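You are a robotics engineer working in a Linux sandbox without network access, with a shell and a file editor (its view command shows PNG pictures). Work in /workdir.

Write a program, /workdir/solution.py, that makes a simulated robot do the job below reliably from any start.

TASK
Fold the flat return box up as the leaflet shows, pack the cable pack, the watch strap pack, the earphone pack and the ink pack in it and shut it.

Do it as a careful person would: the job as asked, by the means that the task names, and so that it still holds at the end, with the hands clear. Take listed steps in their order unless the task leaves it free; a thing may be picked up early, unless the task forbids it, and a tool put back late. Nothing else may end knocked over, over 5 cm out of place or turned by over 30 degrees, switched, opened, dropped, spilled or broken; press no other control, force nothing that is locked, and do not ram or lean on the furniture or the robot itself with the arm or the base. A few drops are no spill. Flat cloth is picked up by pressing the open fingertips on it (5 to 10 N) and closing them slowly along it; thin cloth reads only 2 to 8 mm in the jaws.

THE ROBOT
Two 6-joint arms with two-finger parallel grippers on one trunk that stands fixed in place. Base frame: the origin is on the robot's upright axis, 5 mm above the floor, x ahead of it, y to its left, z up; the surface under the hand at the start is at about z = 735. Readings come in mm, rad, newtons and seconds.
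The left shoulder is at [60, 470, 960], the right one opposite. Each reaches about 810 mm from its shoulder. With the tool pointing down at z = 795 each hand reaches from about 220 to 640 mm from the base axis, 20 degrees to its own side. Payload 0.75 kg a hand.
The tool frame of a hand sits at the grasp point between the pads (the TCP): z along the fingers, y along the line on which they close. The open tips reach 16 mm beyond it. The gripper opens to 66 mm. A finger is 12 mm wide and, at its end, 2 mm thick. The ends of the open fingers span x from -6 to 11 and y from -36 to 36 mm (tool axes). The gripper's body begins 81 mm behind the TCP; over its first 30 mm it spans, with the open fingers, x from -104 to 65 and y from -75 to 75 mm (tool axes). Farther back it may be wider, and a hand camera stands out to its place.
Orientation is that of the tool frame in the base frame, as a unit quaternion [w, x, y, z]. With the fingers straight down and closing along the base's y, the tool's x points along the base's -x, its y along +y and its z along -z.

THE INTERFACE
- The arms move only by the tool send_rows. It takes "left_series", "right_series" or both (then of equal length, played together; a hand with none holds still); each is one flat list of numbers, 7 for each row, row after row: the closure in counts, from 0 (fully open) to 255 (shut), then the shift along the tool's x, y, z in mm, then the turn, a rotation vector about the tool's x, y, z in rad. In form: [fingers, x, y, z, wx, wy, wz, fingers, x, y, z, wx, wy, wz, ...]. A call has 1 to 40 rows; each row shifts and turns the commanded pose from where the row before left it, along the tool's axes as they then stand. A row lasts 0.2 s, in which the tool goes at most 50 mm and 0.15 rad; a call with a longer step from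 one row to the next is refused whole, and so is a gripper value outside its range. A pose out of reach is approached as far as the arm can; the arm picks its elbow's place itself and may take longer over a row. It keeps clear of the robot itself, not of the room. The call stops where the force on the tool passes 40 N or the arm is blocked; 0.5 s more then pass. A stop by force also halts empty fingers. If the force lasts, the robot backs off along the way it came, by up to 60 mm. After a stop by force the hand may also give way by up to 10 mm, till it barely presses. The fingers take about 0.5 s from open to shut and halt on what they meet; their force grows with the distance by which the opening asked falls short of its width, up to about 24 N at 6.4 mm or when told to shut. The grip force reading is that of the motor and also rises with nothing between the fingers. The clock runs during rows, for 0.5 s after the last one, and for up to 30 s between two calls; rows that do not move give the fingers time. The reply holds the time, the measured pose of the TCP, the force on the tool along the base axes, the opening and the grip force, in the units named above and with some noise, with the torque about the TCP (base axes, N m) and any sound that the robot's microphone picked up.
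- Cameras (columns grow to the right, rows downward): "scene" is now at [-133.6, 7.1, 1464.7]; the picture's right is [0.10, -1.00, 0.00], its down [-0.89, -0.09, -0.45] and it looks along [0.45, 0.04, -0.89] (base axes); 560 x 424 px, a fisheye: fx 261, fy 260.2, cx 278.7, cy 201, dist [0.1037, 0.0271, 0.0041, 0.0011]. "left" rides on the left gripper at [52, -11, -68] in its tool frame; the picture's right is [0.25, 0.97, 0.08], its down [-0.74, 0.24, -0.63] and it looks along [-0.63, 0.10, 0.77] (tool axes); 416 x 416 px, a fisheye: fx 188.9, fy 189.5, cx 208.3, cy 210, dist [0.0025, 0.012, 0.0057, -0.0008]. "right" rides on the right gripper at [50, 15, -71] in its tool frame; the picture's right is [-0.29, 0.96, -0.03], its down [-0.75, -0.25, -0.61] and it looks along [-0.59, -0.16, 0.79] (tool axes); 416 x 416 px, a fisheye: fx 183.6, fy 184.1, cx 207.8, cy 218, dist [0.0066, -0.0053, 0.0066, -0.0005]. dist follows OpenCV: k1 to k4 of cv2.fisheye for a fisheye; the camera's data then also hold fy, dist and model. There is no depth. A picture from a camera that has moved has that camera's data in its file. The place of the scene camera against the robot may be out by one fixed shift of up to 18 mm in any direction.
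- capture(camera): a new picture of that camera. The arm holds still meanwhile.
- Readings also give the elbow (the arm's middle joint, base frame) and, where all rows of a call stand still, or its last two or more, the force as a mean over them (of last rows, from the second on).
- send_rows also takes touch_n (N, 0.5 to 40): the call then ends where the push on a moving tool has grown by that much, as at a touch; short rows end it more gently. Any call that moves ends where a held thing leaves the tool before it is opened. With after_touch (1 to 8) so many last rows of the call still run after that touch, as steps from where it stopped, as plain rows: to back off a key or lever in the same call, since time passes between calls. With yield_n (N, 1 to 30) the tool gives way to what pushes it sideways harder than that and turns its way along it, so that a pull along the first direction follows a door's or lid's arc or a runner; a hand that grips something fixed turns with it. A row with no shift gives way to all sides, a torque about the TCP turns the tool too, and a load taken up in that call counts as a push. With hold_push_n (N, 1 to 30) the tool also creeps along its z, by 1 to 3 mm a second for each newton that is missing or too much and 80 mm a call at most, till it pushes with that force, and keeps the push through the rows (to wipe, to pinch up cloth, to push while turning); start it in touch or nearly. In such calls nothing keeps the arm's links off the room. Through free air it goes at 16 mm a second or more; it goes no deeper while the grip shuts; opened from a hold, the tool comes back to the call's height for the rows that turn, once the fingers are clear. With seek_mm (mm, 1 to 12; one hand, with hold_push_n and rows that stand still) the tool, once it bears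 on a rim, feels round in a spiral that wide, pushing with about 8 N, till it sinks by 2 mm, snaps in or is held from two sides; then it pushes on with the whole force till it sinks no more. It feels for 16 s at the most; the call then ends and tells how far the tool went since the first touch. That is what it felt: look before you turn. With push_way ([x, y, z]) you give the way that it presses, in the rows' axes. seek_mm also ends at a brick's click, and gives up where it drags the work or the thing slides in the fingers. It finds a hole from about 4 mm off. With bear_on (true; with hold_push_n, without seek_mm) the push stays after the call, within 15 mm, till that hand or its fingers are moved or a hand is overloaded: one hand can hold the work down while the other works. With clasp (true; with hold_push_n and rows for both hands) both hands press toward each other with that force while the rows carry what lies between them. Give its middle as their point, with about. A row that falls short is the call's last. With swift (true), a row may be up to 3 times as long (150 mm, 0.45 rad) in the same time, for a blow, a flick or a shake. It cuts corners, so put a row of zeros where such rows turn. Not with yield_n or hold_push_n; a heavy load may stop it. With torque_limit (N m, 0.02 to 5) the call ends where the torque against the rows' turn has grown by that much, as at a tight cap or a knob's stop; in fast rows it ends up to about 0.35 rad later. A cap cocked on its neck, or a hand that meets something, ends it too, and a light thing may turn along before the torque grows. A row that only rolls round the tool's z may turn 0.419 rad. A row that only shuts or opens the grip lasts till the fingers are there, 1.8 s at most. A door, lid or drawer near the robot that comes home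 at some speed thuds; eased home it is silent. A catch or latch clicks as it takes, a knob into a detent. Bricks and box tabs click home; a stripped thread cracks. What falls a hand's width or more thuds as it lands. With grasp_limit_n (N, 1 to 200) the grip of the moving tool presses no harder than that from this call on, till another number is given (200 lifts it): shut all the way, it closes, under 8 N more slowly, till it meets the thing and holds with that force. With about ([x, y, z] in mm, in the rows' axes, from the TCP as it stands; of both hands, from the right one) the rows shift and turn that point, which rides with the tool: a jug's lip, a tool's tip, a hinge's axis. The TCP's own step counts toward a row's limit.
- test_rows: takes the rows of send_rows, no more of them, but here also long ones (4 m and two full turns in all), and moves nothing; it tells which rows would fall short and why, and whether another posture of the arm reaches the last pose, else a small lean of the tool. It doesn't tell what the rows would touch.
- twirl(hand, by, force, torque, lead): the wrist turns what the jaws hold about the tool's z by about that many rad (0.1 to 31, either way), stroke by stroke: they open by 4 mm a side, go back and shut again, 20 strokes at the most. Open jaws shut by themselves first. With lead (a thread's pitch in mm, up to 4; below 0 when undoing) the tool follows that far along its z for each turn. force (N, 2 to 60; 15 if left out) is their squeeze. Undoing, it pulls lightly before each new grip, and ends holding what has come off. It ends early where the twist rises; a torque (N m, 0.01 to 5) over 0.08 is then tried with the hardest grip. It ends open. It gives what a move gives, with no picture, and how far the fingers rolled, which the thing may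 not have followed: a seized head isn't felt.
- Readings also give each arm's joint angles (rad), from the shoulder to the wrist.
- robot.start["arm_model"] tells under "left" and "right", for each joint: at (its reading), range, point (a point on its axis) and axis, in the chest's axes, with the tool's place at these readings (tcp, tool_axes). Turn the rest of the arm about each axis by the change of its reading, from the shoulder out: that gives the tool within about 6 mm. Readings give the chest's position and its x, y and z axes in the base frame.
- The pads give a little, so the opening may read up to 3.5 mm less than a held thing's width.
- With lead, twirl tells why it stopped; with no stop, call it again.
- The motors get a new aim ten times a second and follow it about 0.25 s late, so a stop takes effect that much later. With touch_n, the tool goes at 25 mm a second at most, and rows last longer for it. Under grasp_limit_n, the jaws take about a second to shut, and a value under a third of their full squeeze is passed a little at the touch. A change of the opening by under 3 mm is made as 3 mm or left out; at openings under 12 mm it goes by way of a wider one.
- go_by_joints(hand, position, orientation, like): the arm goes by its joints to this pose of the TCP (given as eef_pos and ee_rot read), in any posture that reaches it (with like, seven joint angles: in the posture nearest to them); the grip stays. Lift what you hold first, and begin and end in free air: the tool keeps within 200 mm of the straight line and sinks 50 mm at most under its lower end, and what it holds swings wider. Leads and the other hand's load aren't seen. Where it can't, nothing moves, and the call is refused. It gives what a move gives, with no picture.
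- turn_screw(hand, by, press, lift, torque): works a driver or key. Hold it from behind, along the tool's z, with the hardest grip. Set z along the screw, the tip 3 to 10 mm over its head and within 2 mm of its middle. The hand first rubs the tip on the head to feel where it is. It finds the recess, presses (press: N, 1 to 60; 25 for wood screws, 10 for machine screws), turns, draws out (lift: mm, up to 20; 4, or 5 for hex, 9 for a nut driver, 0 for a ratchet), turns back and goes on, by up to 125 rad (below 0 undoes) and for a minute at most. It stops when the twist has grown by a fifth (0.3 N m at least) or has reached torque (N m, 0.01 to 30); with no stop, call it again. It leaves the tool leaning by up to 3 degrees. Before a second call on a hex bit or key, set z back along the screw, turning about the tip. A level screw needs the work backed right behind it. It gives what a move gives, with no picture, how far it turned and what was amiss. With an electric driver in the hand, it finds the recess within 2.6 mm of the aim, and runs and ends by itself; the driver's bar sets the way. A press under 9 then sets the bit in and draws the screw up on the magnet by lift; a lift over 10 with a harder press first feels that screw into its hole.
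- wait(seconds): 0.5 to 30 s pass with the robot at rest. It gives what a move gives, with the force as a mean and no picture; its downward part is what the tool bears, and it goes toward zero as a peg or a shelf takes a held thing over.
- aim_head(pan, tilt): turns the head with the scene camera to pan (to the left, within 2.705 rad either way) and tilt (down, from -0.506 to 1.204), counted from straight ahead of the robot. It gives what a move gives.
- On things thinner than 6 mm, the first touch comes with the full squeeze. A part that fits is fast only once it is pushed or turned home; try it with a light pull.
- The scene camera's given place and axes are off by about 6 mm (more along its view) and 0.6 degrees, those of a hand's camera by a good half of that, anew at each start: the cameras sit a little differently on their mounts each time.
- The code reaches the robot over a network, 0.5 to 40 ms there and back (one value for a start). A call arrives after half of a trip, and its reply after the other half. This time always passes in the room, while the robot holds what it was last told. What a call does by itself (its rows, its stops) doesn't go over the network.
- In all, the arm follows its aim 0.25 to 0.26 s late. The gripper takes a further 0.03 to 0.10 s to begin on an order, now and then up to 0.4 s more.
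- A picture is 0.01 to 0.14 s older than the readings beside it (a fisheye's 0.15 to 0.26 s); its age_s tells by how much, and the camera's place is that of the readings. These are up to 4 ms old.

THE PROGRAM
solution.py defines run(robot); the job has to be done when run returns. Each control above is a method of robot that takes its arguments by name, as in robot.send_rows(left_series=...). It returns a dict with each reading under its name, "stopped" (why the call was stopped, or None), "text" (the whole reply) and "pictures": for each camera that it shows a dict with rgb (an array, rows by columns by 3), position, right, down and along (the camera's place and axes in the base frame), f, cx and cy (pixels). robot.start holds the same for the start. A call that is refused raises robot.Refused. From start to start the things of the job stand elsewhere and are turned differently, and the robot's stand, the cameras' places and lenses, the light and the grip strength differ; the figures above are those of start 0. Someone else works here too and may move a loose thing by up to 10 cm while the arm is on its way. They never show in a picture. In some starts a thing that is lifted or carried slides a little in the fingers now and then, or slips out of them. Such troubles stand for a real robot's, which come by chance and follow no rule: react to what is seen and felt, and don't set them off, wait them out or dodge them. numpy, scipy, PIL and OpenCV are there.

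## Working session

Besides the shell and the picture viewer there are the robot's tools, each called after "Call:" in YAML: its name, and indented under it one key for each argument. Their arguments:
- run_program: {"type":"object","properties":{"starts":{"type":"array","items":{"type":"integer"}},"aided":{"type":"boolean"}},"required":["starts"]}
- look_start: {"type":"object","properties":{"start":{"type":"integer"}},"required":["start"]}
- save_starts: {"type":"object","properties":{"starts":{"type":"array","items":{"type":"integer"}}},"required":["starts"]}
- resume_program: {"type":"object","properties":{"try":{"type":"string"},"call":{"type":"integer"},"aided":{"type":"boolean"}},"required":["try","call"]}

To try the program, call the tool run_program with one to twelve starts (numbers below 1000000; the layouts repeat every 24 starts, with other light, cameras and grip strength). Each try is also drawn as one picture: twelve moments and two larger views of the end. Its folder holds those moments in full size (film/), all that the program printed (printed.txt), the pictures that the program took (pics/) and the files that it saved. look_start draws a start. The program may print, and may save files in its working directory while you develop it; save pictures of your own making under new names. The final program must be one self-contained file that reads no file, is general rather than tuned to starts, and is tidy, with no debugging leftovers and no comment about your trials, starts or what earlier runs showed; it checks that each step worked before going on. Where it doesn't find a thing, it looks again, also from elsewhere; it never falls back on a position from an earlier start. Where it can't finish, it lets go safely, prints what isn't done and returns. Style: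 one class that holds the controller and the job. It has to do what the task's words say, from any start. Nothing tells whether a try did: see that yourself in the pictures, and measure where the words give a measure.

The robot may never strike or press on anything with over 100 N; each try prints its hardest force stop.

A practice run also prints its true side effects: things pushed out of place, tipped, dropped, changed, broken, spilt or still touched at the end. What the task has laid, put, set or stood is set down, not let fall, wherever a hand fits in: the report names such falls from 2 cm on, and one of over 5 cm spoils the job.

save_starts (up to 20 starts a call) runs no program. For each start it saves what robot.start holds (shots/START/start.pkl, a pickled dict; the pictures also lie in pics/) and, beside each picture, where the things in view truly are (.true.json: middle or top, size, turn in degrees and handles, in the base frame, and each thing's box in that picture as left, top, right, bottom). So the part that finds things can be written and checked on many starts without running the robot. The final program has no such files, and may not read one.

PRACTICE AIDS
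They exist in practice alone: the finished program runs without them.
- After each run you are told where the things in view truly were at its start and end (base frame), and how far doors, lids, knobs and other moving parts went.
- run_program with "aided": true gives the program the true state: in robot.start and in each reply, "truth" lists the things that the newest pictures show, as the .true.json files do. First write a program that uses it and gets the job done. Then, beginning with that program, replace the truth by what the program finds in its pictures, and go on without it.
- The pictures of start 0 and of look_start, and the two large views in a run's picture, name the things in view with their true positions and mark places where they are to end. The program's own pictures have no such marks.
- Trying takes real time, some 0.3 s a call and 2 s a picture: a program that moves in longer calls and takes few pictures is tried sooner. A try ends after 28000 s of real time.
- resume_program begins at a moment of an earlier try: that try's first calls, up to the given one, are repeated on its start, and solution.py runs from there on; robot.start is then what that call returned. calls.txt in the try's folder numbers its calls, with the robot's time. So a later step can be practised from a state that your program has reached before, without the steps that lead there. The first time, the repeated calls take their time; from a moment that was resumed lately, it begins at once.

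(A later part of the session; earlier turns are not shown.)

```bash
cd /workdir && cat t23.py && echo ---- && cat t24.py && echo ---- && cat dev/dbg.py && echo ---- && cat full.py last.sh lg.sh build.sh ed.py
```

```text
from st import *
import sys
run=sys.argv[1]; ns=[int(x) for x in sys.argv[2:]]
c=state(run,marks(run)[0])
for n in ns:
    (st,doubt,g,spreads),pics,T,hues,*_=pickle.load(open(f'runs/{run}/u{n:04d}.pkl','rb'))
    c.state,c.doubt,c.hues=st,doubt,{k:(list(v)+[105])[:4] for k,v in hues.items()}
    P=[c.sort_pixels(p) for p in pics]
    ok=c.update(P,list(g),spreads)
    print(n,ok,c.agreement(P,c.state),[round(float(c.over_table(p).mean()),2) for p in P],c.state[40:44].round(),T.get('flat return box',{}).get('centre'))
----
from st import *
import sys
run=sys.argv[1]; ns=[int(x) for x in sys.argv[2:]]
c=state(run,marks(run)[0]); ims=[]
for n in ns:
    (st,doubt,g,spreads),pics,T,hues,*_=pickle.load(open(f'runs/{run}/u{n:04d}.pkl','rb'))
    c.state,c.doubt,c.hues=st,doubt,{k:(list(v)+[105])[:4] for k,v in hues.items()}
    p=c.sort_pixels(pics[-1]); c.update([p],[st],spreads)
    e=cv2.resize(np.uint8(127+127*p['evidence']),None,fx=1.,fy=1.)
    ims.append(np.vstack([overlay(c,p,c.state,1.)[:416],np.dstack([e]*3)[:416]]))
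    if p['camera']==SCENE: print(c.search(p)[40:44])
cv2.imwrite('v/a.png',np.hstack(ims))
----
import pickle,traceback,time,builtins,sol
from sol import *
np.set_printoptions(precision=1,suppress=True,linewidth=200)
SHORT={n:''.join(w[0] for w in n.split()) for n in FOLD}; SHORT.update({'lid':'lid','flap':'flap'})
def tname(n): return 'flat return box '+n.replace('wing','lid wing').replace('flap','lid flap')
def overlay(c,p,state,sc=1.5):
    im=cv2.resize(p['rgb'][:,:,::-1].copy(),None,fx=sc,fy=sc,interpolation=cv2.INTER_CUBIC)
    o,P,px,w,sl=c.contour(p,state); m,f=c.find_edges(p,px,w,3)
    for a,mm,ff in zip(px,m,f): cv2.circle(im,tuple(np.int32((a+.5)*sc*8-4)),8,(0,255,0) if ff and abs(mm)<1 else (0,0,255) if ff else (255,0,255),-1,cv2.LINE_AA,3)
    return im
RAW=('rgb','f','fy','cx','cy','dist','camera','mount','joints')
class D(BoxPacker):
    verbose=(); side=ZERO; heard=''
    def __init__(s,robot,state=None):
        s.out=open('out.txt','w'); sol.print=s.say; s.n=0; s.T={}; s.fresh={}
        if state: s.robot=robot; s.reply=robot.start; s.__dict__.update(pickle.load(open(f'/workdir/runs/{state[0]}/state_{state[1]}.pkl','rb')))
        else: super().__init__(robot)
        s.hues={k:(list(v)+[105])[:4] for k,v in s.hues.items()}; s.troubles=RuntimeError,robot.Refused; s.__dict__.setdefault('faces',{}); s.split=0; s.watch=(); s.side=ZERO
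    def dump(s): return {k:v for k,v in s.__dict__.items() if k not in('robot','reply','out','verbose','troubles','tr','bend')}
    def mark(s,tag=''): pickle.dump(s.dump(),open(f'state_{s.n}.pkl','wb')); tag and s.say('MARK',s.n,tag,int(s.reply['time_s']))
    def say(s,*a): builtins.print(*a,file=s.out,flush=True)
    def where(s): return [f.name for f in traceback.extract_stack() if f.filename.endswith('sol.py')]
    def call(s,control,**k):
        s.n+=1; r=super().call(control,**k)
        if 'truth' in r: s.fresh={t['name']:t for t in r['truth']}; s.T.update(s.fresh)
        w=s.where(); tag=([x for x in w if x not in('play','go','fly','grip','<lambda>','settle','pause')] or [''])[-1]
        if control in('send_rows','wait'):
            for l in r['text'].split('\n'):
                if not l.startswith(('left_','right_','time','chest','head','stops so far','left joints allow','right joints allow')): s.say('  >>',s.n,tag,l.replace('; the commanded pose is now the measured one','').replace('the held thing left the tool','LEFT')[:130])
            if set(w)&set(s.verbose) and 'settle' not in w:
                for h in HANDS:
                    if h+'_series' in k: s.say('   ',s.n,tag,h[0],s.fingertip(h,s.side),'e',((s.pose(h)[0]-s.aim[h].tip)@s.heading()).round(),'g',s.gap(h),round(r[h+'_finger_force']),'F',(r[h+'_contact_force']@s.heading()).round(),s.tr(s.watch))
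        return r
    watch=(); split=0
    def play(s,paths,**k):
        n=max(map(len,paths.values())); w=s.where()
        if not(s.split and set(w)&set(s.verbose)) or {'fly','park','overlook'}&set(w): return super().play(paths,**k)
        for i in range(0,n,s.split): super().play({h:p[i:i+s.split] or p[-1:] for h,p in paths.items()},**k)
    def compensate(s,h,aim):
        r=super().compensate(h,aim); q=s.driven[h]; m=np.minimum(s.limits[:,1]-q,q-s.limits[:,0]); m[2]=min(m[2],(q[2]-s.crank)/4); m[4]=min(m[4],q[4]/4)
        if m.min()<.035:
            key=(h,int(m.argmin()),[x for x in s.where() if x not in('play','go','fly','grip','<lambda>','settle','<listcomp>','<dictcomp>')][-1]); T=s.__dict__.setdefault('tight',{}); T[key]=min(T.get(key,9),round(float(m.min()),3))
        return r
    def tr(s,names): return ' '.join('%s%s'%(SHORT[n],'%.0f'%s.fresh[tname(n)]['now'] if tname(n) in s.fresh else '?') for n in names)
    def truebox(s):
        T=s.fresh; b=T.get('flat return box')
        if not b: return None
        a=b['yaw']
        for u,v,k in(('right side','left side',0),('flap','front wall',90),('back wall','front wall',90)):
            if tname(u) in T and tname(v) in T: a=bearing(*np.subtract(T[tname(u)]['pivot'],T[tname(v)]['pivot'])[:2])-k; break
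        return vec(*b['centre'],a)-(0,0,1.5,0)
    def update(s,pictures,state,spreads):
        before=(s.state.copy(),s.doubt.copy(),np.array(state),spreads); ag=s.agreement; res=[]
        s.agreement=lambda p,st:res.append((ag(p,st),st)) or res[-1][0]
        ok=super().update(pictures,state,spreads); del s.agreement; (a,b),st=res[np.argmax([r[0][0]-3*r[0][1]-3*i for i,r in enumerate(res)])]
        s.quality='%d/%d'%(a,b); w=s.where()
        if not ok: s.say('  BAD',s.n,w[-1],s.quality)
        if 'calibrate' not in w or not ok:
            for p in pictures: cv2.imwrite(f'p{s.n:04d}_{p["camera"]}.jpg',overlay(s,p,st))
        pickle.dump((before,[{k:p[k] for k in RAW if k in p} for p in pictures],s.fresh,s.hues,s.shoulder,s.links,s.crank),open(f'u{s.n:04d}.pkl','wb'))
        return ok
    def survey(s,folds=(),*a,**k):
        super().survey(folds,*a,**k); s.report(folds)
    def glance(s,*a): r=super().glance(*a); s.say('glance',end='') if 0 else 0; s.report(()); return r
    def report(s,folds):
        s.mark(); t=s.truebox(); e=''
        if t is not None:
            d=s.state[40:44]-t; d[3]=wrap(d[3]); s.__dict__.setdefault('off',d); e=' '.join('%.0f'%x for x in(d-s.off)[[0,1,3]])
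        out=[]
        for n in FOLD:
            tv=s.fresh.get(tname(n),{}).get('now')
            if n in dict(folds) or tv is not None and abs(tv-s.fold(n))>4: out.append('%s=%.0f'%(SHORT[n],s.fold(n))+('(%.0f)'%tv if tv is not None else ''))
        s.say(s.n,'%ds'%s.reply['time_s'],s.state[[40,41,43]].round(),'e',e,s.quality,*out)
    def steps(s,*names):
        try:
            for n in names:
                n() if callable(n) else getattr(s,n)(); s.mark(n if isinstance(n,str) else 'x')
        except Exception as e:
            s.say('FAIL',s.n,repr(e),[(f.name,f.lineno) for f in traceback.extract_tb(e.__traceback__)][-5:]); s.mark()
        s.say('TIGHT',s.__dict__.get('tight'))
    def footprint(s,p,pack,around,reach,*g):
        b,q=super().footprint(p,pack,around,reach,*g); t=s.fresh.get(pack.name); e=''
        if t: e='e %.0f %.0f a%.0f s%.0f %.0f'%(*(b[:2]-t['centre'][:2]-s.__dict__.get('off',ZERO)[:2]),wrap(b[3]-t['yaw']-90*(t['size'][0]>t['size'][1]),180),*(b[4:]-sorted(t['size'][:2])))
        pickle.dump(([({k:p[k] for k in RAW if k in p},s.state.copy(),pack.name,p['camera'],s.fresh,(around,reach))],s.hues,s.shoulder,s.links,s.crank),open(f'k{s.n:04d}.pkl','wb'))
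        if 'stow' in s.verbose or q<.2 and p['camera']!=SCENE or q<.06: s.say('  ',s.n,pack.name[:5],p['camera'][0],b[[0,1,3,4,5]].round(),'q%.2f'%q,e)
        return b,q
    def stow(s,pack,block):
        b=super().stow(pack,block); s.mark(); s.say(s.n,'%ds'%s.reply['time_s'],pack.name[:5],((b[:3]-s.origin())@s.heading())[:2].round(),b[4:].round()); return b
----
import sys; sys.path.insert(0,'/workdir/dev')
from dbg import *
def run(robot):
    c=D(robot); c.verbose=['pinch_up']; c.watch=['left side','right side','inner wall']
    c.steps('prepare','fold_sides','fold_front','fold_back','pack_all','shut','finish')
#!/bin/bash
for d in $(ls -d /workdir/runs/$(ls /workdir/runs | tail -1 | cut -c1-3)_*); do echo "== $(basename $d)"; sed 's/\.0\b//g; s/\([0-9]\)\.\([] ]\)/\1\2/g; s/,//g; s/-0\b\([^.]\)/0\1/g' $d/out.txt | tr -s ' ' | grep -E "${2:-.}" | tail -${1:-100}; done
#!/bin/bash
# lg.sh try_start from to
sed 's/\.0\b//g; s/\([0-9]\)\.\([] ]\)/\1\2/g; s/,//g; s/-0\b\([^.]\)/0\1/g' /workdir/runs/$1/out.txt | tr -s ' ' | awk -v a=${2:-0} -v b=${3:-9999} '{n=($1==">>"||$1=="MARK"||$1=="FAIL"||$1=="BAD")?$2:$1; if(n+0>0)c=n+0; if(c>=a&&c<=b)print}'
#!/bin/bash
cd /workdir; cat src/[0-9]*.py > dev/sol.py
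def sub(f,*pairs):
    import glob; f=glob.glob('/workdir/src/%s*'%f)[0]; s=open(f).read()
    for a,b in zip(pairs[::2],pairs[1::2]):
        if isinstance(a,tuple):
            i=s.index(a[0]); j=s.index(a[1],i+1) if a[1] else len(s); s=s[:i]+b+s[j:]
        else:
            assert s.count(a)==1,(s.count(a),a); s=s.replace(a,b)
    open(f,'w').write(s)
```

```bash
cd /workdir && cat st.py && cat src/0*.py src/1*.py
```

```text
import sys,glob,pickle; sys.path.insert(0,'/workdir/dev')
from dbg import *
def state(run,n):
    c=BoxPacker.__new__(BoxPacker); c.__dict__.update(pickle.load(open(f'/workdir/runs/{run}/state_{n}.pkl','rb'))); return c
def marks(run): return sorted(int(f.split('_')[-1][:-4]) for f in glob.glob(f'/workdir/runs/{run}/state_*.pkl'))
import json
def pic(c,f,cam):
    d=json.load(open(f[:-4]+'.json')); d['rgb']=cv2.imread(f)[:,:,::-1].copy(); d.setdefault('f',d.get('fx'))
    c.call=lambda *a,**k:{'pictures':{cam:d}}; c.park=lambda *a:0
def scenes(run): return sorted(glob.glob(f'/workdir/runs/{run}/pics/*scene.png'),key=lambda f:int(f.split('/')[-1].split('_')[0]))
"""Folds the flat return box, puts the four packs in it and shuts it.

Lengths are mm, forces N, joint angles rad and all other angles degrees.
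The box frame lies under the middle of the base: x to the right side, y to the lid, z up.
"""
import re
from collections import namedtuple
from contextlib import suppress

import cv2
import numpy as np
from scipy.ndimage import map_coordinates
from scipy.spatial.transform import Rotation

RIGHT, LEFT, SCENE = "right", "left", "scene"
HANDS = (RIGHT, LEFT)
MIRROR = {RIGHT: 1, LEFT: -1}
EX, EY, UP = np.eye(3)
ZERO = np.zeros(3)

# The gripper: fingertips beyond the TCP, widest opening, and points of its body from the fingertips.
TIP, WIDE = 16.0, 66.0
BODY = np.array([(0, 0, 0), (0, 0, -50), (-104, 20, -105), (-104, -20, -105), (70, 0, -90),
                 (0, 75, -97), (0, -75, -97), (0, 0, -150), (0, 0, -216)], float)
CAMERA = np.array([50, 0, -87.0])
JOINTS = [0, 1, 3, 4, 5, 6]
STIFFNESS = np.array([70, 320, 227, 25, 130, 10.0])  # N m / rad
FRICTION = np.array([2.5, 9.5, 9.5, 5, 3, 3.5]) / 1000  # rad by which a joint trails its command

# What a hand is to do: the point between its fingertips, its axes, its opening and its push.
Aim = namedtuple("Aim", "tip axes gap force", defaults=(ZERO,))
Panel = namedtuple("Panel", "parent hinge out outline")

CARD = 3.0
SIDE_X, WALL_Y, EAR_Y, LID_X = 86.5, 69.0, 65.6, 82.2
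WALL, WALL_TOP, LID = 45.2, 6.5, 127.8


def cut_blank():
    """The panels of the flat blank, each after the panel that it is hinged on."""
    def whole(half):
        return half + [(-x, y) for x, y in half[::-1]]

    panels = {
        "base": (None, (0, 0), (0, 1), whole([(86.5, -69), (86.5, 69)])),
        "front wall": ("base", (0, -69), (0, -1), whole([(87.7, -114.2), (87.7, -69)])),
        "wall top": ("front wall", (0, -114.2), (0, -1), whole([(83.5, -120.7), (83.5, -114.2)])),
        "inner wall": ("wall top", (0, -120.7), (0, -1), whole(
            [(31, -165.3), (33, -168.3), (62, -168.3), (64, -165.3), (80.5, -165.3), (83.2, -120.7)])),
        "back wall": ("base", (0, 69), (0, 1), whole([(86.5, 69), (86.5, 114.2)])),
        "lid": ("back wall", (0, 114.2), (0, 1), whole([(82.2, 114.2), (82.2, 242)])),
        "flap": ("lid", (0, 242), (0, 1), whole([(77.5, 242), (65.3, 279)])),
    }
    pairs = {
        "side": ("base", (86.5, 0), (1, 0), [(86.5, -65.6), (131.5, -65.6), (131.5, 65.6), (86.5, 65.6)]),
        "front ear": ("side", (110, -65.6), (0, -1),
                      [(89.3, -65.6), (89.3, -125.4), (120.3, -125.4), (129.6, -106), (129.7, -65.6)]),
        "back ear": ("side", (110, 65.6), (0, 1),
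                     [(129.7, 65.6), (129.6, 98.5), (120.3, 118.3), (89.3, 118.3), (89.3, 65.6)]),
        "wing": ("lid", (82.2, 180), (1, 0), [(82.2, 120), (90, 123), (97, 127.5), (103, 134),
                                              (111.3, 146), (119, 161), (119, 221), (82.2, 235.5)]),
    }
    for name, (parent, hinge, out, outline) in pairs.items():
        for side, sign in MIRROR.items():
            flip = np.array([sign, 1])
            panels[f"{side} {name}"] = (f"{side} side" if parent == "side" else parent,
                                        hinge * flip, out * flip, (outline * flip)[::sign])
    return {name: Panel(parent, np.r_[hinge, CARD / 2], np.r_[out, 0.0], np.array(outline, float))
            for name, (parent, hinge, out, outline) in panels.items()}


PANELS = cut_blank()
NAMES = list(PANELS)
FRONT, SPRUNG_BACK = ("front wall", "wall top", "inner wall"), (52, 38, 71)

# The estimate that all pictures refine. For an arm: joint offsets, shift and tilt of its base,
# shift and turn of its camera. Then the scene camera's shift and turn, the box and its folds.
SLOTS = {RIGHT: slice(0, 17), LEFT: slice(17, 34), SCENE: slice(34, 40)}
BOX_X, BOX_Y, BOX_Z, BOX_YAW = range(40, 44)
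FOLD = {name: 44 + i for i, name in enumerate(NAMES[1:])}
ARM_DOUBT = [.03, .02, .02, .06, .04, .06, 5, 5, 2, .008, .008, 2.5, 2.5, 2.5, .004, .004, .004]
FIRST_DOUBT = 2 * ARM_DOUBT + [10] * 3 + [.008] * 3 + [30, 30, 15, 10] + [.2] * len(FOLD)
DRIFT = {BOX_X: 8, BOX_Y: 8, BOX_YAW: 3}

# Places in the base frame: the middle of the right arm's part of the table, where the hands wait,
# and where the box is put (x, y, yaw) so that the arms reach the part that is folded next.
TABLE, TABLE_Z = (400, -260), 738
PARKED = {RIGHT: (340, -470, 960), LEFT: (300, 270, 960)}
TURNING_SITE, SIDE_SITE, FRONT_SITE = (345, -300, -10), (430, -300, -10), (365, -305, 10)
LATCH_SITE, BACK_SITE = (340, -190, -95), (322, -148, -168)
FREE_TABLE, RELAY = ((165, -520, 0), (630, 20, 2000)), (330, 0)
SURE_TABLE = 285  # the table's near edge lies short of this x

TRAY, TRAY_HEIGHT, TRAY_FLOOR = (183, 245), 12, 4
GRIP_HEIGHT, HOVER = 8, 68

# A pack's colour is log(red / green) and log(green / blue), counted from grey; GREY is counted from the card.
Pack = namedtuple("Pack", "name colour size corner")
GREY = (-.15, -.27)
PACKS = (Pack("cable pack", (-.9, .6), (36, 67), (-1, 1)), Pack("watch strap pack", (.5, .9), (32, 71), (1, -1)),
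         Pack("earphone pack", (-.5, -.55), (42, 52), (1, 1)), Pack("ink pack", (.37, -.68), (38, 53), (-1, -1)))


def vec(*values):
    return np.array(values, float)


def norm(v):
    return np.linalg.norm(v, axis=-1)


def unit(v):
    return v / (norm(v)[..., None] + 1e-12)


def sin(angle):
    return np.sin(np.radians(angle))


def cos(angle):
    return np.cos(np.radians(angle))


def bearing(x, y):
    return np.degrees(np.arctan2(y, x))


def wrap(angle, period=360):
    return (angle + period / 2) % period - period / 2


def rotation(vector):
    return cv2.Rodrigues(np.asarray(vector, float))[0]


def rotation_vector(matrix):
    return Rotation.from_matrix(matrix).as_rotvec()


def turn(axis, angle):
    return rotation(axis * np.radians(angle))


def tool(along, closing):
    """Tool axes from the way that the fingers point and the line on which they close."""
    z = unit(along)
    y = unit(closing - z * (z @ closing))
    return np.c_[np.cross(y, z), y, z]


def leaning(closing, lean=ZERO):
    """Tool axes with the fingers down and the gripper leaning along `lean` by its length in degrees."""
    return tool(-unit(lean) * sin(norm(lean)) - UP * cos(norm(lean)), closing)


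def flipped(aim):
    return aim._replace(axes=aim.axes * (-1, -1, 1))


def aligned(aims, last):
    """The aims, each with the gripper the same way round as in the one before."""
    result = []
    for aim in aims:
        last = aim if np.sum((aim.axes * last.axes)[:, :2]) > 0 else flipped(aim)
        result.append(last)
    return result


def rising(angle, out=EY):
    return out * cos(angle) + UP * sin(angle)


def beyond(out, *links):
    """The end of a chain of panels (length, angle to the table) on the front or the back of the base."""
    return out * WALL_Y + CARD / 2 * UP + sum(length * rising(angle, out) for length, angle in links)


def lid_point(wall, lid, reach, inward=0):
    return beyond(EY, (WALL, wall), (reach, wall + lid), (inward, wall + lid + 90))


def grid(reach, step):
    """Level points around the origin, as an image."""
    ticks = np.arange(-reach, reach + 1, step, dtype=float)
    return np.stack(np.meshgrid(ticks, ticks, [0.], indexing="ij"), -1)[:, :, 0]


def project(picture, points):
    """Pixels of points that are given in the axes of a fisheye camera."""
    radius = np.hypot(points[..., 0], points[..., 1]) + 1e-9
    angle = np.arctan2(radius, points[..., 2])
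    scale = angle * np.polyval([*picture["dist"][::-1], 1], angle ** 2) / radius
    return points[..., :2] * scale[..., None] * (picture["f"], picture["fy"]) + (picture["cx"], picture["cy"])


def sample(image, pixels):
    return map_coordinates(image, [pixels[..., 1], pixels[..., 0]], order=1)


def climb(score, start, spreads):
    """Searches some slots of a vector for the best score near its start, in ever smaller strides."""
    values, best = start, score(start)
    for stride in (2, 1, .5, .25):
        for _ in range(6):
            before = best
            for slot, spread in spreads.items():
                for sign in (1, -1):
                    trial = values.copy()
                    trial[slot] += sign * stride * spread
                    value = score(trial) - sum(((trial[k] - start[k]) / spreads[k]) ** 2 for k in spreads)
                    if value > best:
                        values, best = trial, value
                        break
            if best == before:
                break
    return values


def border(block, margin=0, along=(-.4, -.3, -.2, -.1, 0, .1, .2, .3, .4)):
    """Points along the four sides of a level rectangle (x, y, z, yaw, width, length)."""
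    points = vec(*[turn(UP, side) @ (.5, part, 0) for side in (0, 90, 180, 270) for part in along])
    return block[:3] + points * (block[4] + 2 * margin, block[5] + 2 * margin, 0) @ turn(UP, block[3]).T


def find_rectangle(level, places, size, margin):
    """The rectangle of about some size around which a map falls off most, and by how much on each side."""
    def cells(block, out):
        return (border(block, out) - places[0, 0])[:, 1::-1] / step

    def drops(block, out):
        return (sample(level, cells(block, -out)) - sample(level, cells(block, out))).reshape(4, -1).mean(1)

    def stretched(change):
        ahead, behind = change[:2], change[2:4]
        return block + np.r_[turn(UP, block[3])[:, :2] @ (ahead - behind) / 2, change[4], ahead + behind]

    step = norm(places[0, 1] - places[0, 0])
    half = int((norm(size) / 2 + 2 * margin) / step)
    found = []
    for yaw in range(0, 180, 5):
        block, kernel = vec(*places[half, half], yaw, *size), np.zeros((2 * half + 1, 2 * half + 1))
        for sign in (1, -1):
            np.add.at(kernel.T, tuple(np.int32(cells(block, -sign * margin) + .5).T), sign)
        fit = cv2.filter2D(level, -1, kernel)[half:-half, half:-half]
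        found.append((fit.max(), vec(*places[half:-half, half:-half].reshape(-1, 3)[fit.argmax()], yaw, *size)))
    block = max(found, key=lambda pair: pair[0])[1]
    for out in (.65 * margin, .35 * margin):
        block = stretched(climb(lambda trial: 150 * drops(stretched(trial), out).mean(), np.zeros(5),
                                dict(enumerate(4 * [.8 * margin] + [3]))))
    return block, drops(block, margin / 2)


def require(condition, complaint):
    if not condition:
        raise RuntimeError(complaint)


class BoxPacker:
    """The controller of both arms, what the cameras know of the box, and the job."""

    def __init__(self, robot):
        self.robot = robot
        self.reply = robot.start
        self.state = np.zeros(len(FIRST_DOUBT))
        self.state[BOX_Z] = TABLE_Z
        self.doubt = np.diag(np.square(FIRST_DOUBT))
        self.troubles = RuntimeError, robot.Refused
        self.hues, self.faces, self.heard, self.tray = {}, {}, "", None
        self.measure_arms()
        self.trace_outlines()
        self.lead = {hand: np.zeros((2, 6)) for hand in HANDS}
        self.way = {hand: np.zeros(6) for hand in HANDS}
        self.wanted = {hand: self.joints(hand) for hand in HANDS}
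        self.driven = dict(self.wanted)
        self.aim = {hand: Aim(*self.pose(hand), WIDE) for hand in HANDS}
        self.command = {hand: self.reading(hand) for hand in HANDS}
    # ---------------------------------------------------------------- kinematics

    def measure_arms(self):
        models = self.reply["arm_model"]
        self.shoulder = {hand: np.add(models[hand]["point"][1], self.reply["chest position"]) for hand in HANDS}
        model = models[RIGHT]
        upper, fore, hand = np.diff([model["point"][i] for i in (1, 3, 5)] + [model["tcp"]], axis=0)
        self.links = norm(upper), norm(fore), norm(hand) + TIP
        self.crank = np.arccos(unit(upper)[2]) - model["at"][1]
        self.limits = np.array(model["range"])[JOINTS]

    def chain(self, hand, q):
        """Fingertip, tool axes, and a point and the axis of each joint, for an arm without errors."""
        sign = MIRROR[hand]
        plane = rotation(UP * sign * q[0])
        fore = plane @ rotation(EY * (q[1] + q[2])) @ rotation(UP * sign * q[3])
        axes = fore @ rotation(EY * q[4]) @ rotation(UP * sign * q[5])
        shoulder = self.shoulder[hand]
        elbow = shoulder + self.links[0] * plane @ vec(np.sin(q[1] + self.crank), 0, np.cos(q[1] + self.crank))
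        wrist = elbow + self.links[1] * fore[:, 2]
        return (wrist + self.links[2] * axes[:, 2], axes, np.array([shoulder, shoulder, elbow, wrist, wrist, wrist]),
                np.array([sign * UP, plane[:, 1], plane[:, 1], sign * fore[:, 2], fore[:, 1], sign * axes[:, 2]]))

    def forward(self, hand, q, errors):
        """Where the fingertips and the tool axes truly are at these joint readings."""
        tip, axes = self.chain(hand, q + errors[:6])[:2]
        tilt = rotation([*errors[9:11], 0])
        return self.shoulder[hand] + errors[6:9] + tilt @ (tip - self.shoulder[hand]), tilt @ axes

    def inverse(self, hand, aim):
        """The joint readings at which the hand truly meets an aim; out of reach, the arm is straight."""
        errors, sign = self.state[SLOTS[hand]], MIRROR[hand]
        upper, fore, length = self.links
        tilt = rotation([*errors[9:11], 0])
        axes = tilt.T @ aim.axes
        wrist = tilt.T @ (aim.tip - self.shoulder[hand] - errors[6:9]) - length * axes[:, 2]
        swing = np.arctan2(wrist[1], wrist[0])
        bend = np.arccos(np.clip((wrist @ wrist - upper ** 2 - fore ** 2) / (2 * upper * fore), -1, 1))
        pitch = np.arccos(unit(wrist)[2]) - np.arctan2(fore * np.sin(bend), upper + fore * np.cos(bend))
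        rest = (rotation(UP * swing) @ rotation(EY * (pitch + bend))).T @ axes
        return vec(sign * swing, pitch - self.crank, bend + self.crank, sign * np.arctan2(rest[1, 2], rest[0, 2]),
                   np.arccos(np.clip(rest[2, 2], -1, 1)), sign * np.arctan2(rest[2, 1], -rest[2, 0])) - errors[:6]

    def reading(self, hand):
        w, x, y, z = self.reply[f"{hand}_ee_rot"]
        axes = Rotation.from_quat([x, y, z, w]).as_matrix()
        return Aim(self.reply[f"{hand}_eef_pos"] + TIP * axes[:, 2], axes, self.gap(hand))

    def gap(self, hand):
        return self.reply[f"{hand}_finger_gap"]

    def joints(self, hand):
        """The joint readings, refined by the finer reading of the tool's place."""
        q = np.array(self.reply[f"{hand}_joint angles"])[JOINTS]
        tip, axes, points, ways = self.chain(hand, q)
        tcp = tip - TIP * axes[:, 2]
        slope = np.cross(ways, tcp - points)
        return q + np.linalg.solve(slope @ slope.T + 180 ** 2 * np.eye(6), slope @ (self.reply[f"{hand}_eef_pos"] - tcp))

    def pose(self, hand):
        return self.forward(hand, self.joints(hand), self.state[SLOTS[hand]])

    def ease(self, hand, aims):
        """How freely an arm passes through some aims; below zero it doesn't."""
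        q = np.unwrap([self.inverse(hand, aim) for aim in aims], axis=0)
        body = np.array([aim.tip + BODY @ aim.axes.T for aim in aims])
        other = self.aim[LEFT if hand == RIGHT else RIGHT]
        apart = norm(body[:, :, None] - (other.tip + BODY @ other.axes.T))
        margins = [self.limits[:, 1] - q - .03, q - self.limits[:, 0] - .03, (q[:, 2] - .45) / 2,
                   np.minimum(q[:, 4] - .25, (2.1 - np.abs(q[:, 3])) / 4),
                   (norm(body[:, -1, :2] - self.shoulder[hand][:2]) - 170) / 200,
                   np.maximum(body[..., 0] - 165, body[..., 2] - 865) / 150, (apart - 60) / 300]
        return min(.3, *(np.min(margin) for margin in margins)) - .005 * np.abs(q[:, 5]).max()

    def way_round(self, hand, aims):
        """The first of some aims, with the gripper that way round in which the arm passes them all best."""
        return max((aims[0], flipped(aims[0])), key=lambda first: self.ease(hand, aligned(aims, first)))

    # ---------------------------------------------------------------- motion

    def call(self, control, **arguments):
        reply = getattr(self.robot, control)(**arguments)
        if "time_s" in reply:
            self.reply = reply
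        self.heard += "".join(re.findall("heard:(.*)", reply["text"]))
        return reply

    def compensate(self, hand, aim):
        """The command under which the soft joints come to rest at an aim and press with its force."""
        q = self.inverse(hand, aim)
        require(np.abs(q - self.wanted[hand]).max() < 1.2, f"the {hand} wrist would have to flip")
        tip, axes, points, ways = self.chain(hand, q)
        torque = np.cross(ways, tip - points) @ aim.force / 1000
        masses = .81 * points[2] + .6 * points[3] + .6 * (tip - 116 * axes[:, 2]) - 2.01 * points[1]
        load = 9.81e-3 * norm(masses[:2]) - torque[1]
        back, ahead = self.lead[hand] + [-FRICTION, FRICTION]
        back[1] -= max(0, .0028 * load - FRICTION[1])
        driven = q + torque / STIFFNESS
        self.way[hand] = np.clip(self.way[hand] + (driven - self.driven[hand]) / .001, -1, 1)
        self.wanted[hand], self.driven[hand], self.aim[hand] = q, driven, aim
        lead = back + (ahead - back) * (self.way[hand] + 1) / 2
        return Aim(*self.chain(hand, np.clip(driven + lead, *(self.limits + (.005, -.005)).T))[:2], aim.gap)

    @staticmethod
    def steps_needed(start, end, step, swing):
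        angle = norm(rotation_vector(start.axes.T @ end.axes))
        return int(max(norm(end.tip - start.tip) / step, angle / swing, norm(end.force - start.force) / 8.5)) + 1

    @staticmethod
    def between(start, end, count):
        swing = rotation_vector(start.axes.T @ end.axes)
        return [Aim(start.tip + (end.tip - start.tip) * part, start.axes @ rotation(swing * part),
                    start.gap + (end.gap - start.gap) * part, start.force + (end.force - start.force) * part)
                for part in np.arange(1, count + 1) / count]

    def line(self, hand, aims, step=8):
        """A row of aims, at most `step` apart, from the hand's last aim through the given ones."""
        path = [self.aim[hand]]
        for aim in aligned(aims, path[0]):
            path += self.between(path[-1], aim, self.steps_needed(path[-1], aim, step, .11))
        return path[1:]

    def series(self, hand, commands):
        numbers = []
        for new in commands:
            old, self.command[hand] = self.command[hand], new
            shift = old.axes.T @ (new.tip - old.tip - TIP * (new.axes - old.axes)[:, 2])
            numbers += [np.clip(255 * (1 - new.gap / WIDE), 0, 255), *shift, *rotation_vector(old.axes.T @ new.axes)]
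        return [float(number) for number in numbers]

    def anchor(self, hand):
        """Commands an arm to where it is, for a pose out of reach leaves its command unknown."""
        with suppress(self.robot.Refused):
            self.call("go_by_joints", hand=hand, position=self.reply[f"{hand}_eef_pos"],
                      orientation=self.reply[f"{hand}_ee_rot"], like=self.reply[f"{hand}_joint angles"])

    def send(self, todo, holding, pushing, options):
        """Sends rows of commands, and tells what kept the hands from ending them, if anything.

        Card that gives way in the jaws stops a call like a lost load, so the rows are taken up again,
        unless the opening is now less than that of what the hand was `holding`.
        A hand that is `pushing` down on purpose and is stopped by force goes on more lightly.
        """
        stops = 0
        while all(todo.values()):
            rows = {hand: [self.command[hand]] for hand in todo}
            for commands in zip(*todo.values()):
                pairs = list(zip(rows.values(), commands))
                parts = max(self.steps_needed(done[-1], new, 46, .148) for done, new in pairs)
                for done, new in pairs:
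                    done += self.between(done[-1], new, parts)
            reply = self.call("send_rows", **options,
                              **{f"{hand}_series": self.series(hand, rows[hand][1:41]) for hand in rows})
            if not reply["stopped"] and "out of reach" not in reply["text"]:
                todo = {hand: rows[hand][41:] for hand in rows}
                continue
            for hand in () if reply["stopped"] else HANDS:
                self.anchor(hand)
            row = re.search(r"row (\d+)", reply["text"])
            todo = {hand: done[int(row[1]) + 1 if row else 41:] or done[-1:] for hand, done in rows.items()}
            todo = {hand: todo.get(hand, [self.command[hand]] * max(map(len, todo.values()))) for hand in HANDS}
            self.command = {hand: self.reading(hand)._replace(gap=todo[hand][0].gap) for hand in HANDS}
            overloaded = [hand for hand in pushing if f"({hand} hand): the force" in reply["text"]]
            for hand in overloaded:
                todo[hand] = [command._replace(tip=command.tip + 2.5 * UP) for command in todo[hand]]
            if reply["stopped"] and not overloaded and "left the tool" not in reply["text"]:
                return "a hand ran into something"
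            if any(self.gap(hand) < least for hand, least in holding.items()):
                return "it slipped from the fingers"
            stops += 1 + len(overloaded)
            if stops > 7:
                return "a hand doesn't get where it should"
        return None

    def play(self, paths, holding=-1, pressing=False, **options):
        """Plays a path of aims for one hand or both; only `pressing` may end short of it."""
        count = max(map(len, paths.values()))
        todo = {hand: [self.compensate(hand, aim) for aim in aligned(path + path[-1:] * count, self.aim[hand])[:count]]
                for hand, path in paths.items()}
        pushing = [hand for hand in HANDS if any(aim.force[2] < -10 for aim in paths.get(hand, [self.aim[hand]]))]
        complaint = self.send(todo, dict.fromkeys(paths, holding), pushing, options)
        if complaint or any(norm(self.pose(hand)[0] - self.aim[hand].tip) > 30 for hand in paths):
            for hand in paths:
                self.wanted[hand], self.aim[hand] = self.joints(hand), Aim(*self.pose(hand), self.command[hand].gap)
            require(pressing, complaint or "a hand is held back")

    def go(self, hand, *aims, step=8, rest=0, **options):
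        path = self.line(hand, aims, step)
        self.play({hand: path + path[-1:] * rest}, **options)

    def shifted(self, hand, shift):
        aim = self.aim[hand]
        return Aim(aim.tip + shift, aim.axes, aim.gap)

    def grip(self, hand, gap, **options):
        self.go(hand, self.aim[hand]._replace(gap=gap), rest=1, **options)
        return self.gap(hand)

    def settle(self, hand, tolerance=1.0):
        """In free air: learns by how much the joints trail their commands, and makes up for it."""
        for _ in range(2):
            if norm(self.pose(hand)[0] - self.aim[hand].tip) < tolerance:
                return
            short = np.clip(self.wanted[hand] - self.joints(hand), -.015, .015)
            way = self.way[hand]
            self.lead[hand] += (.65 + .15 * np.outer((-1, 1), np.sign(way))) * short * (np.abs(way) > .9)
            self.lead[hand] = np.clip(self.lead[hand], -.02, .02)
            self.way[hand] = np.where(np.abs(short) > .001, np.sign(short), way)
            self.go(hand, self.aim[hand])

    def travel(self, hand, aim, height=None):
        """Rises above the box, swings across by the joints and comes straight down on an aim."""
        start = self.shifted(hand, ZERO)
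        level = self.state[BOX_Z] + (height or max(90, self.box_height() + 45))
        first, last = (end._replace(tip=vec(*end.tip[:2], max(end.tip[2], level))) for end in (start, aim))
        path = self.line(hand, [start, self.shifted(hand, 4 * UP), first], 25) if start.tip[2] < level else [start]
        q0, q1 = self.inverse(hand, first), self.inverse(hand, last)
        for q in np.linspace(q0, q1, int(np.max(np.abs(q1 - q0) / [.07, .07, .09, .1, .1, .13])) + 2)[1:]:
            tip, axes = self.forward(hand, q, self.state[SLOTS[hand]])
            path.append(Aim(vec(*tip[:2], max(tip[2], level)), axes, aim.gap))
        return path + self.between(last, aim, self.steps_needed(last, aim, 15, .11))

    def fly(self, hand, aim, *later, height=None, **options):
        """Travels to an aim, the way round that suits the later aims too."""
        first = self.way_round(hand, [aim, *later])
        require(self.ease(hand, aligned([aim, *later], first)) > -.1, f"the {hand} arm doesn't reach there")
        self.play({hand: self.travel(hand, first, height)}, **options)
        self.settle(hand)

    def park(self, *hands):
        paths = {hand: self.travel(hand, Aim(vec(*PARKED[hand]), leaning(EY), self.aim[hand].gap))
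                 for hand in hands if norm(self.aim[hand].tip - PARKED[hand]) > 1}
        if paths:
            self.play(paths)

    def pause(self, seconds):
        self.call("wait", seconds=seconds)

    # ---------------------------------------------------------------- the box frame

    def origin(self):
        return self.state[BOX_X:BOX_YAW]

    def heading(self):
        return turn(UP, self.state[BOX_YAW])

    def place(self, point):
        return self.origin() + self.heading() @ point

    def fold(self, name):
        return self.state[FOLD[name]]

    def expect(self, names, angles):
        self.state[[FOLD[name] for name in names]] = angles

    def at(self, point, axes, gap=0., finger=0, ask=None, force=ZERO):
        """An aim in the box frame: the fingertip on the tool's +y or -y side, or their middle, at a point.

        The fingers are expected to stand `gap` apart; with `ask` they are told another opening, to squeeze.
        """
        return Aim(self.place(point - axes[:, 1] * finger * gap / 2), self.heading() @ axes,
                   gap if ask is None else ask, self.heading() @ force)

    def fingertip(self, hand, side=ZERO):
        """Where the fingertip on that side is in the box frame."""
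        tip, axes = self.pose(hand)
        closing = axes[:, 1] @ self.heading()
        return (tip - self.origin()) @ self.heading() + closing * np.sign(closing @ side) * self.gap(hand) / 2
```

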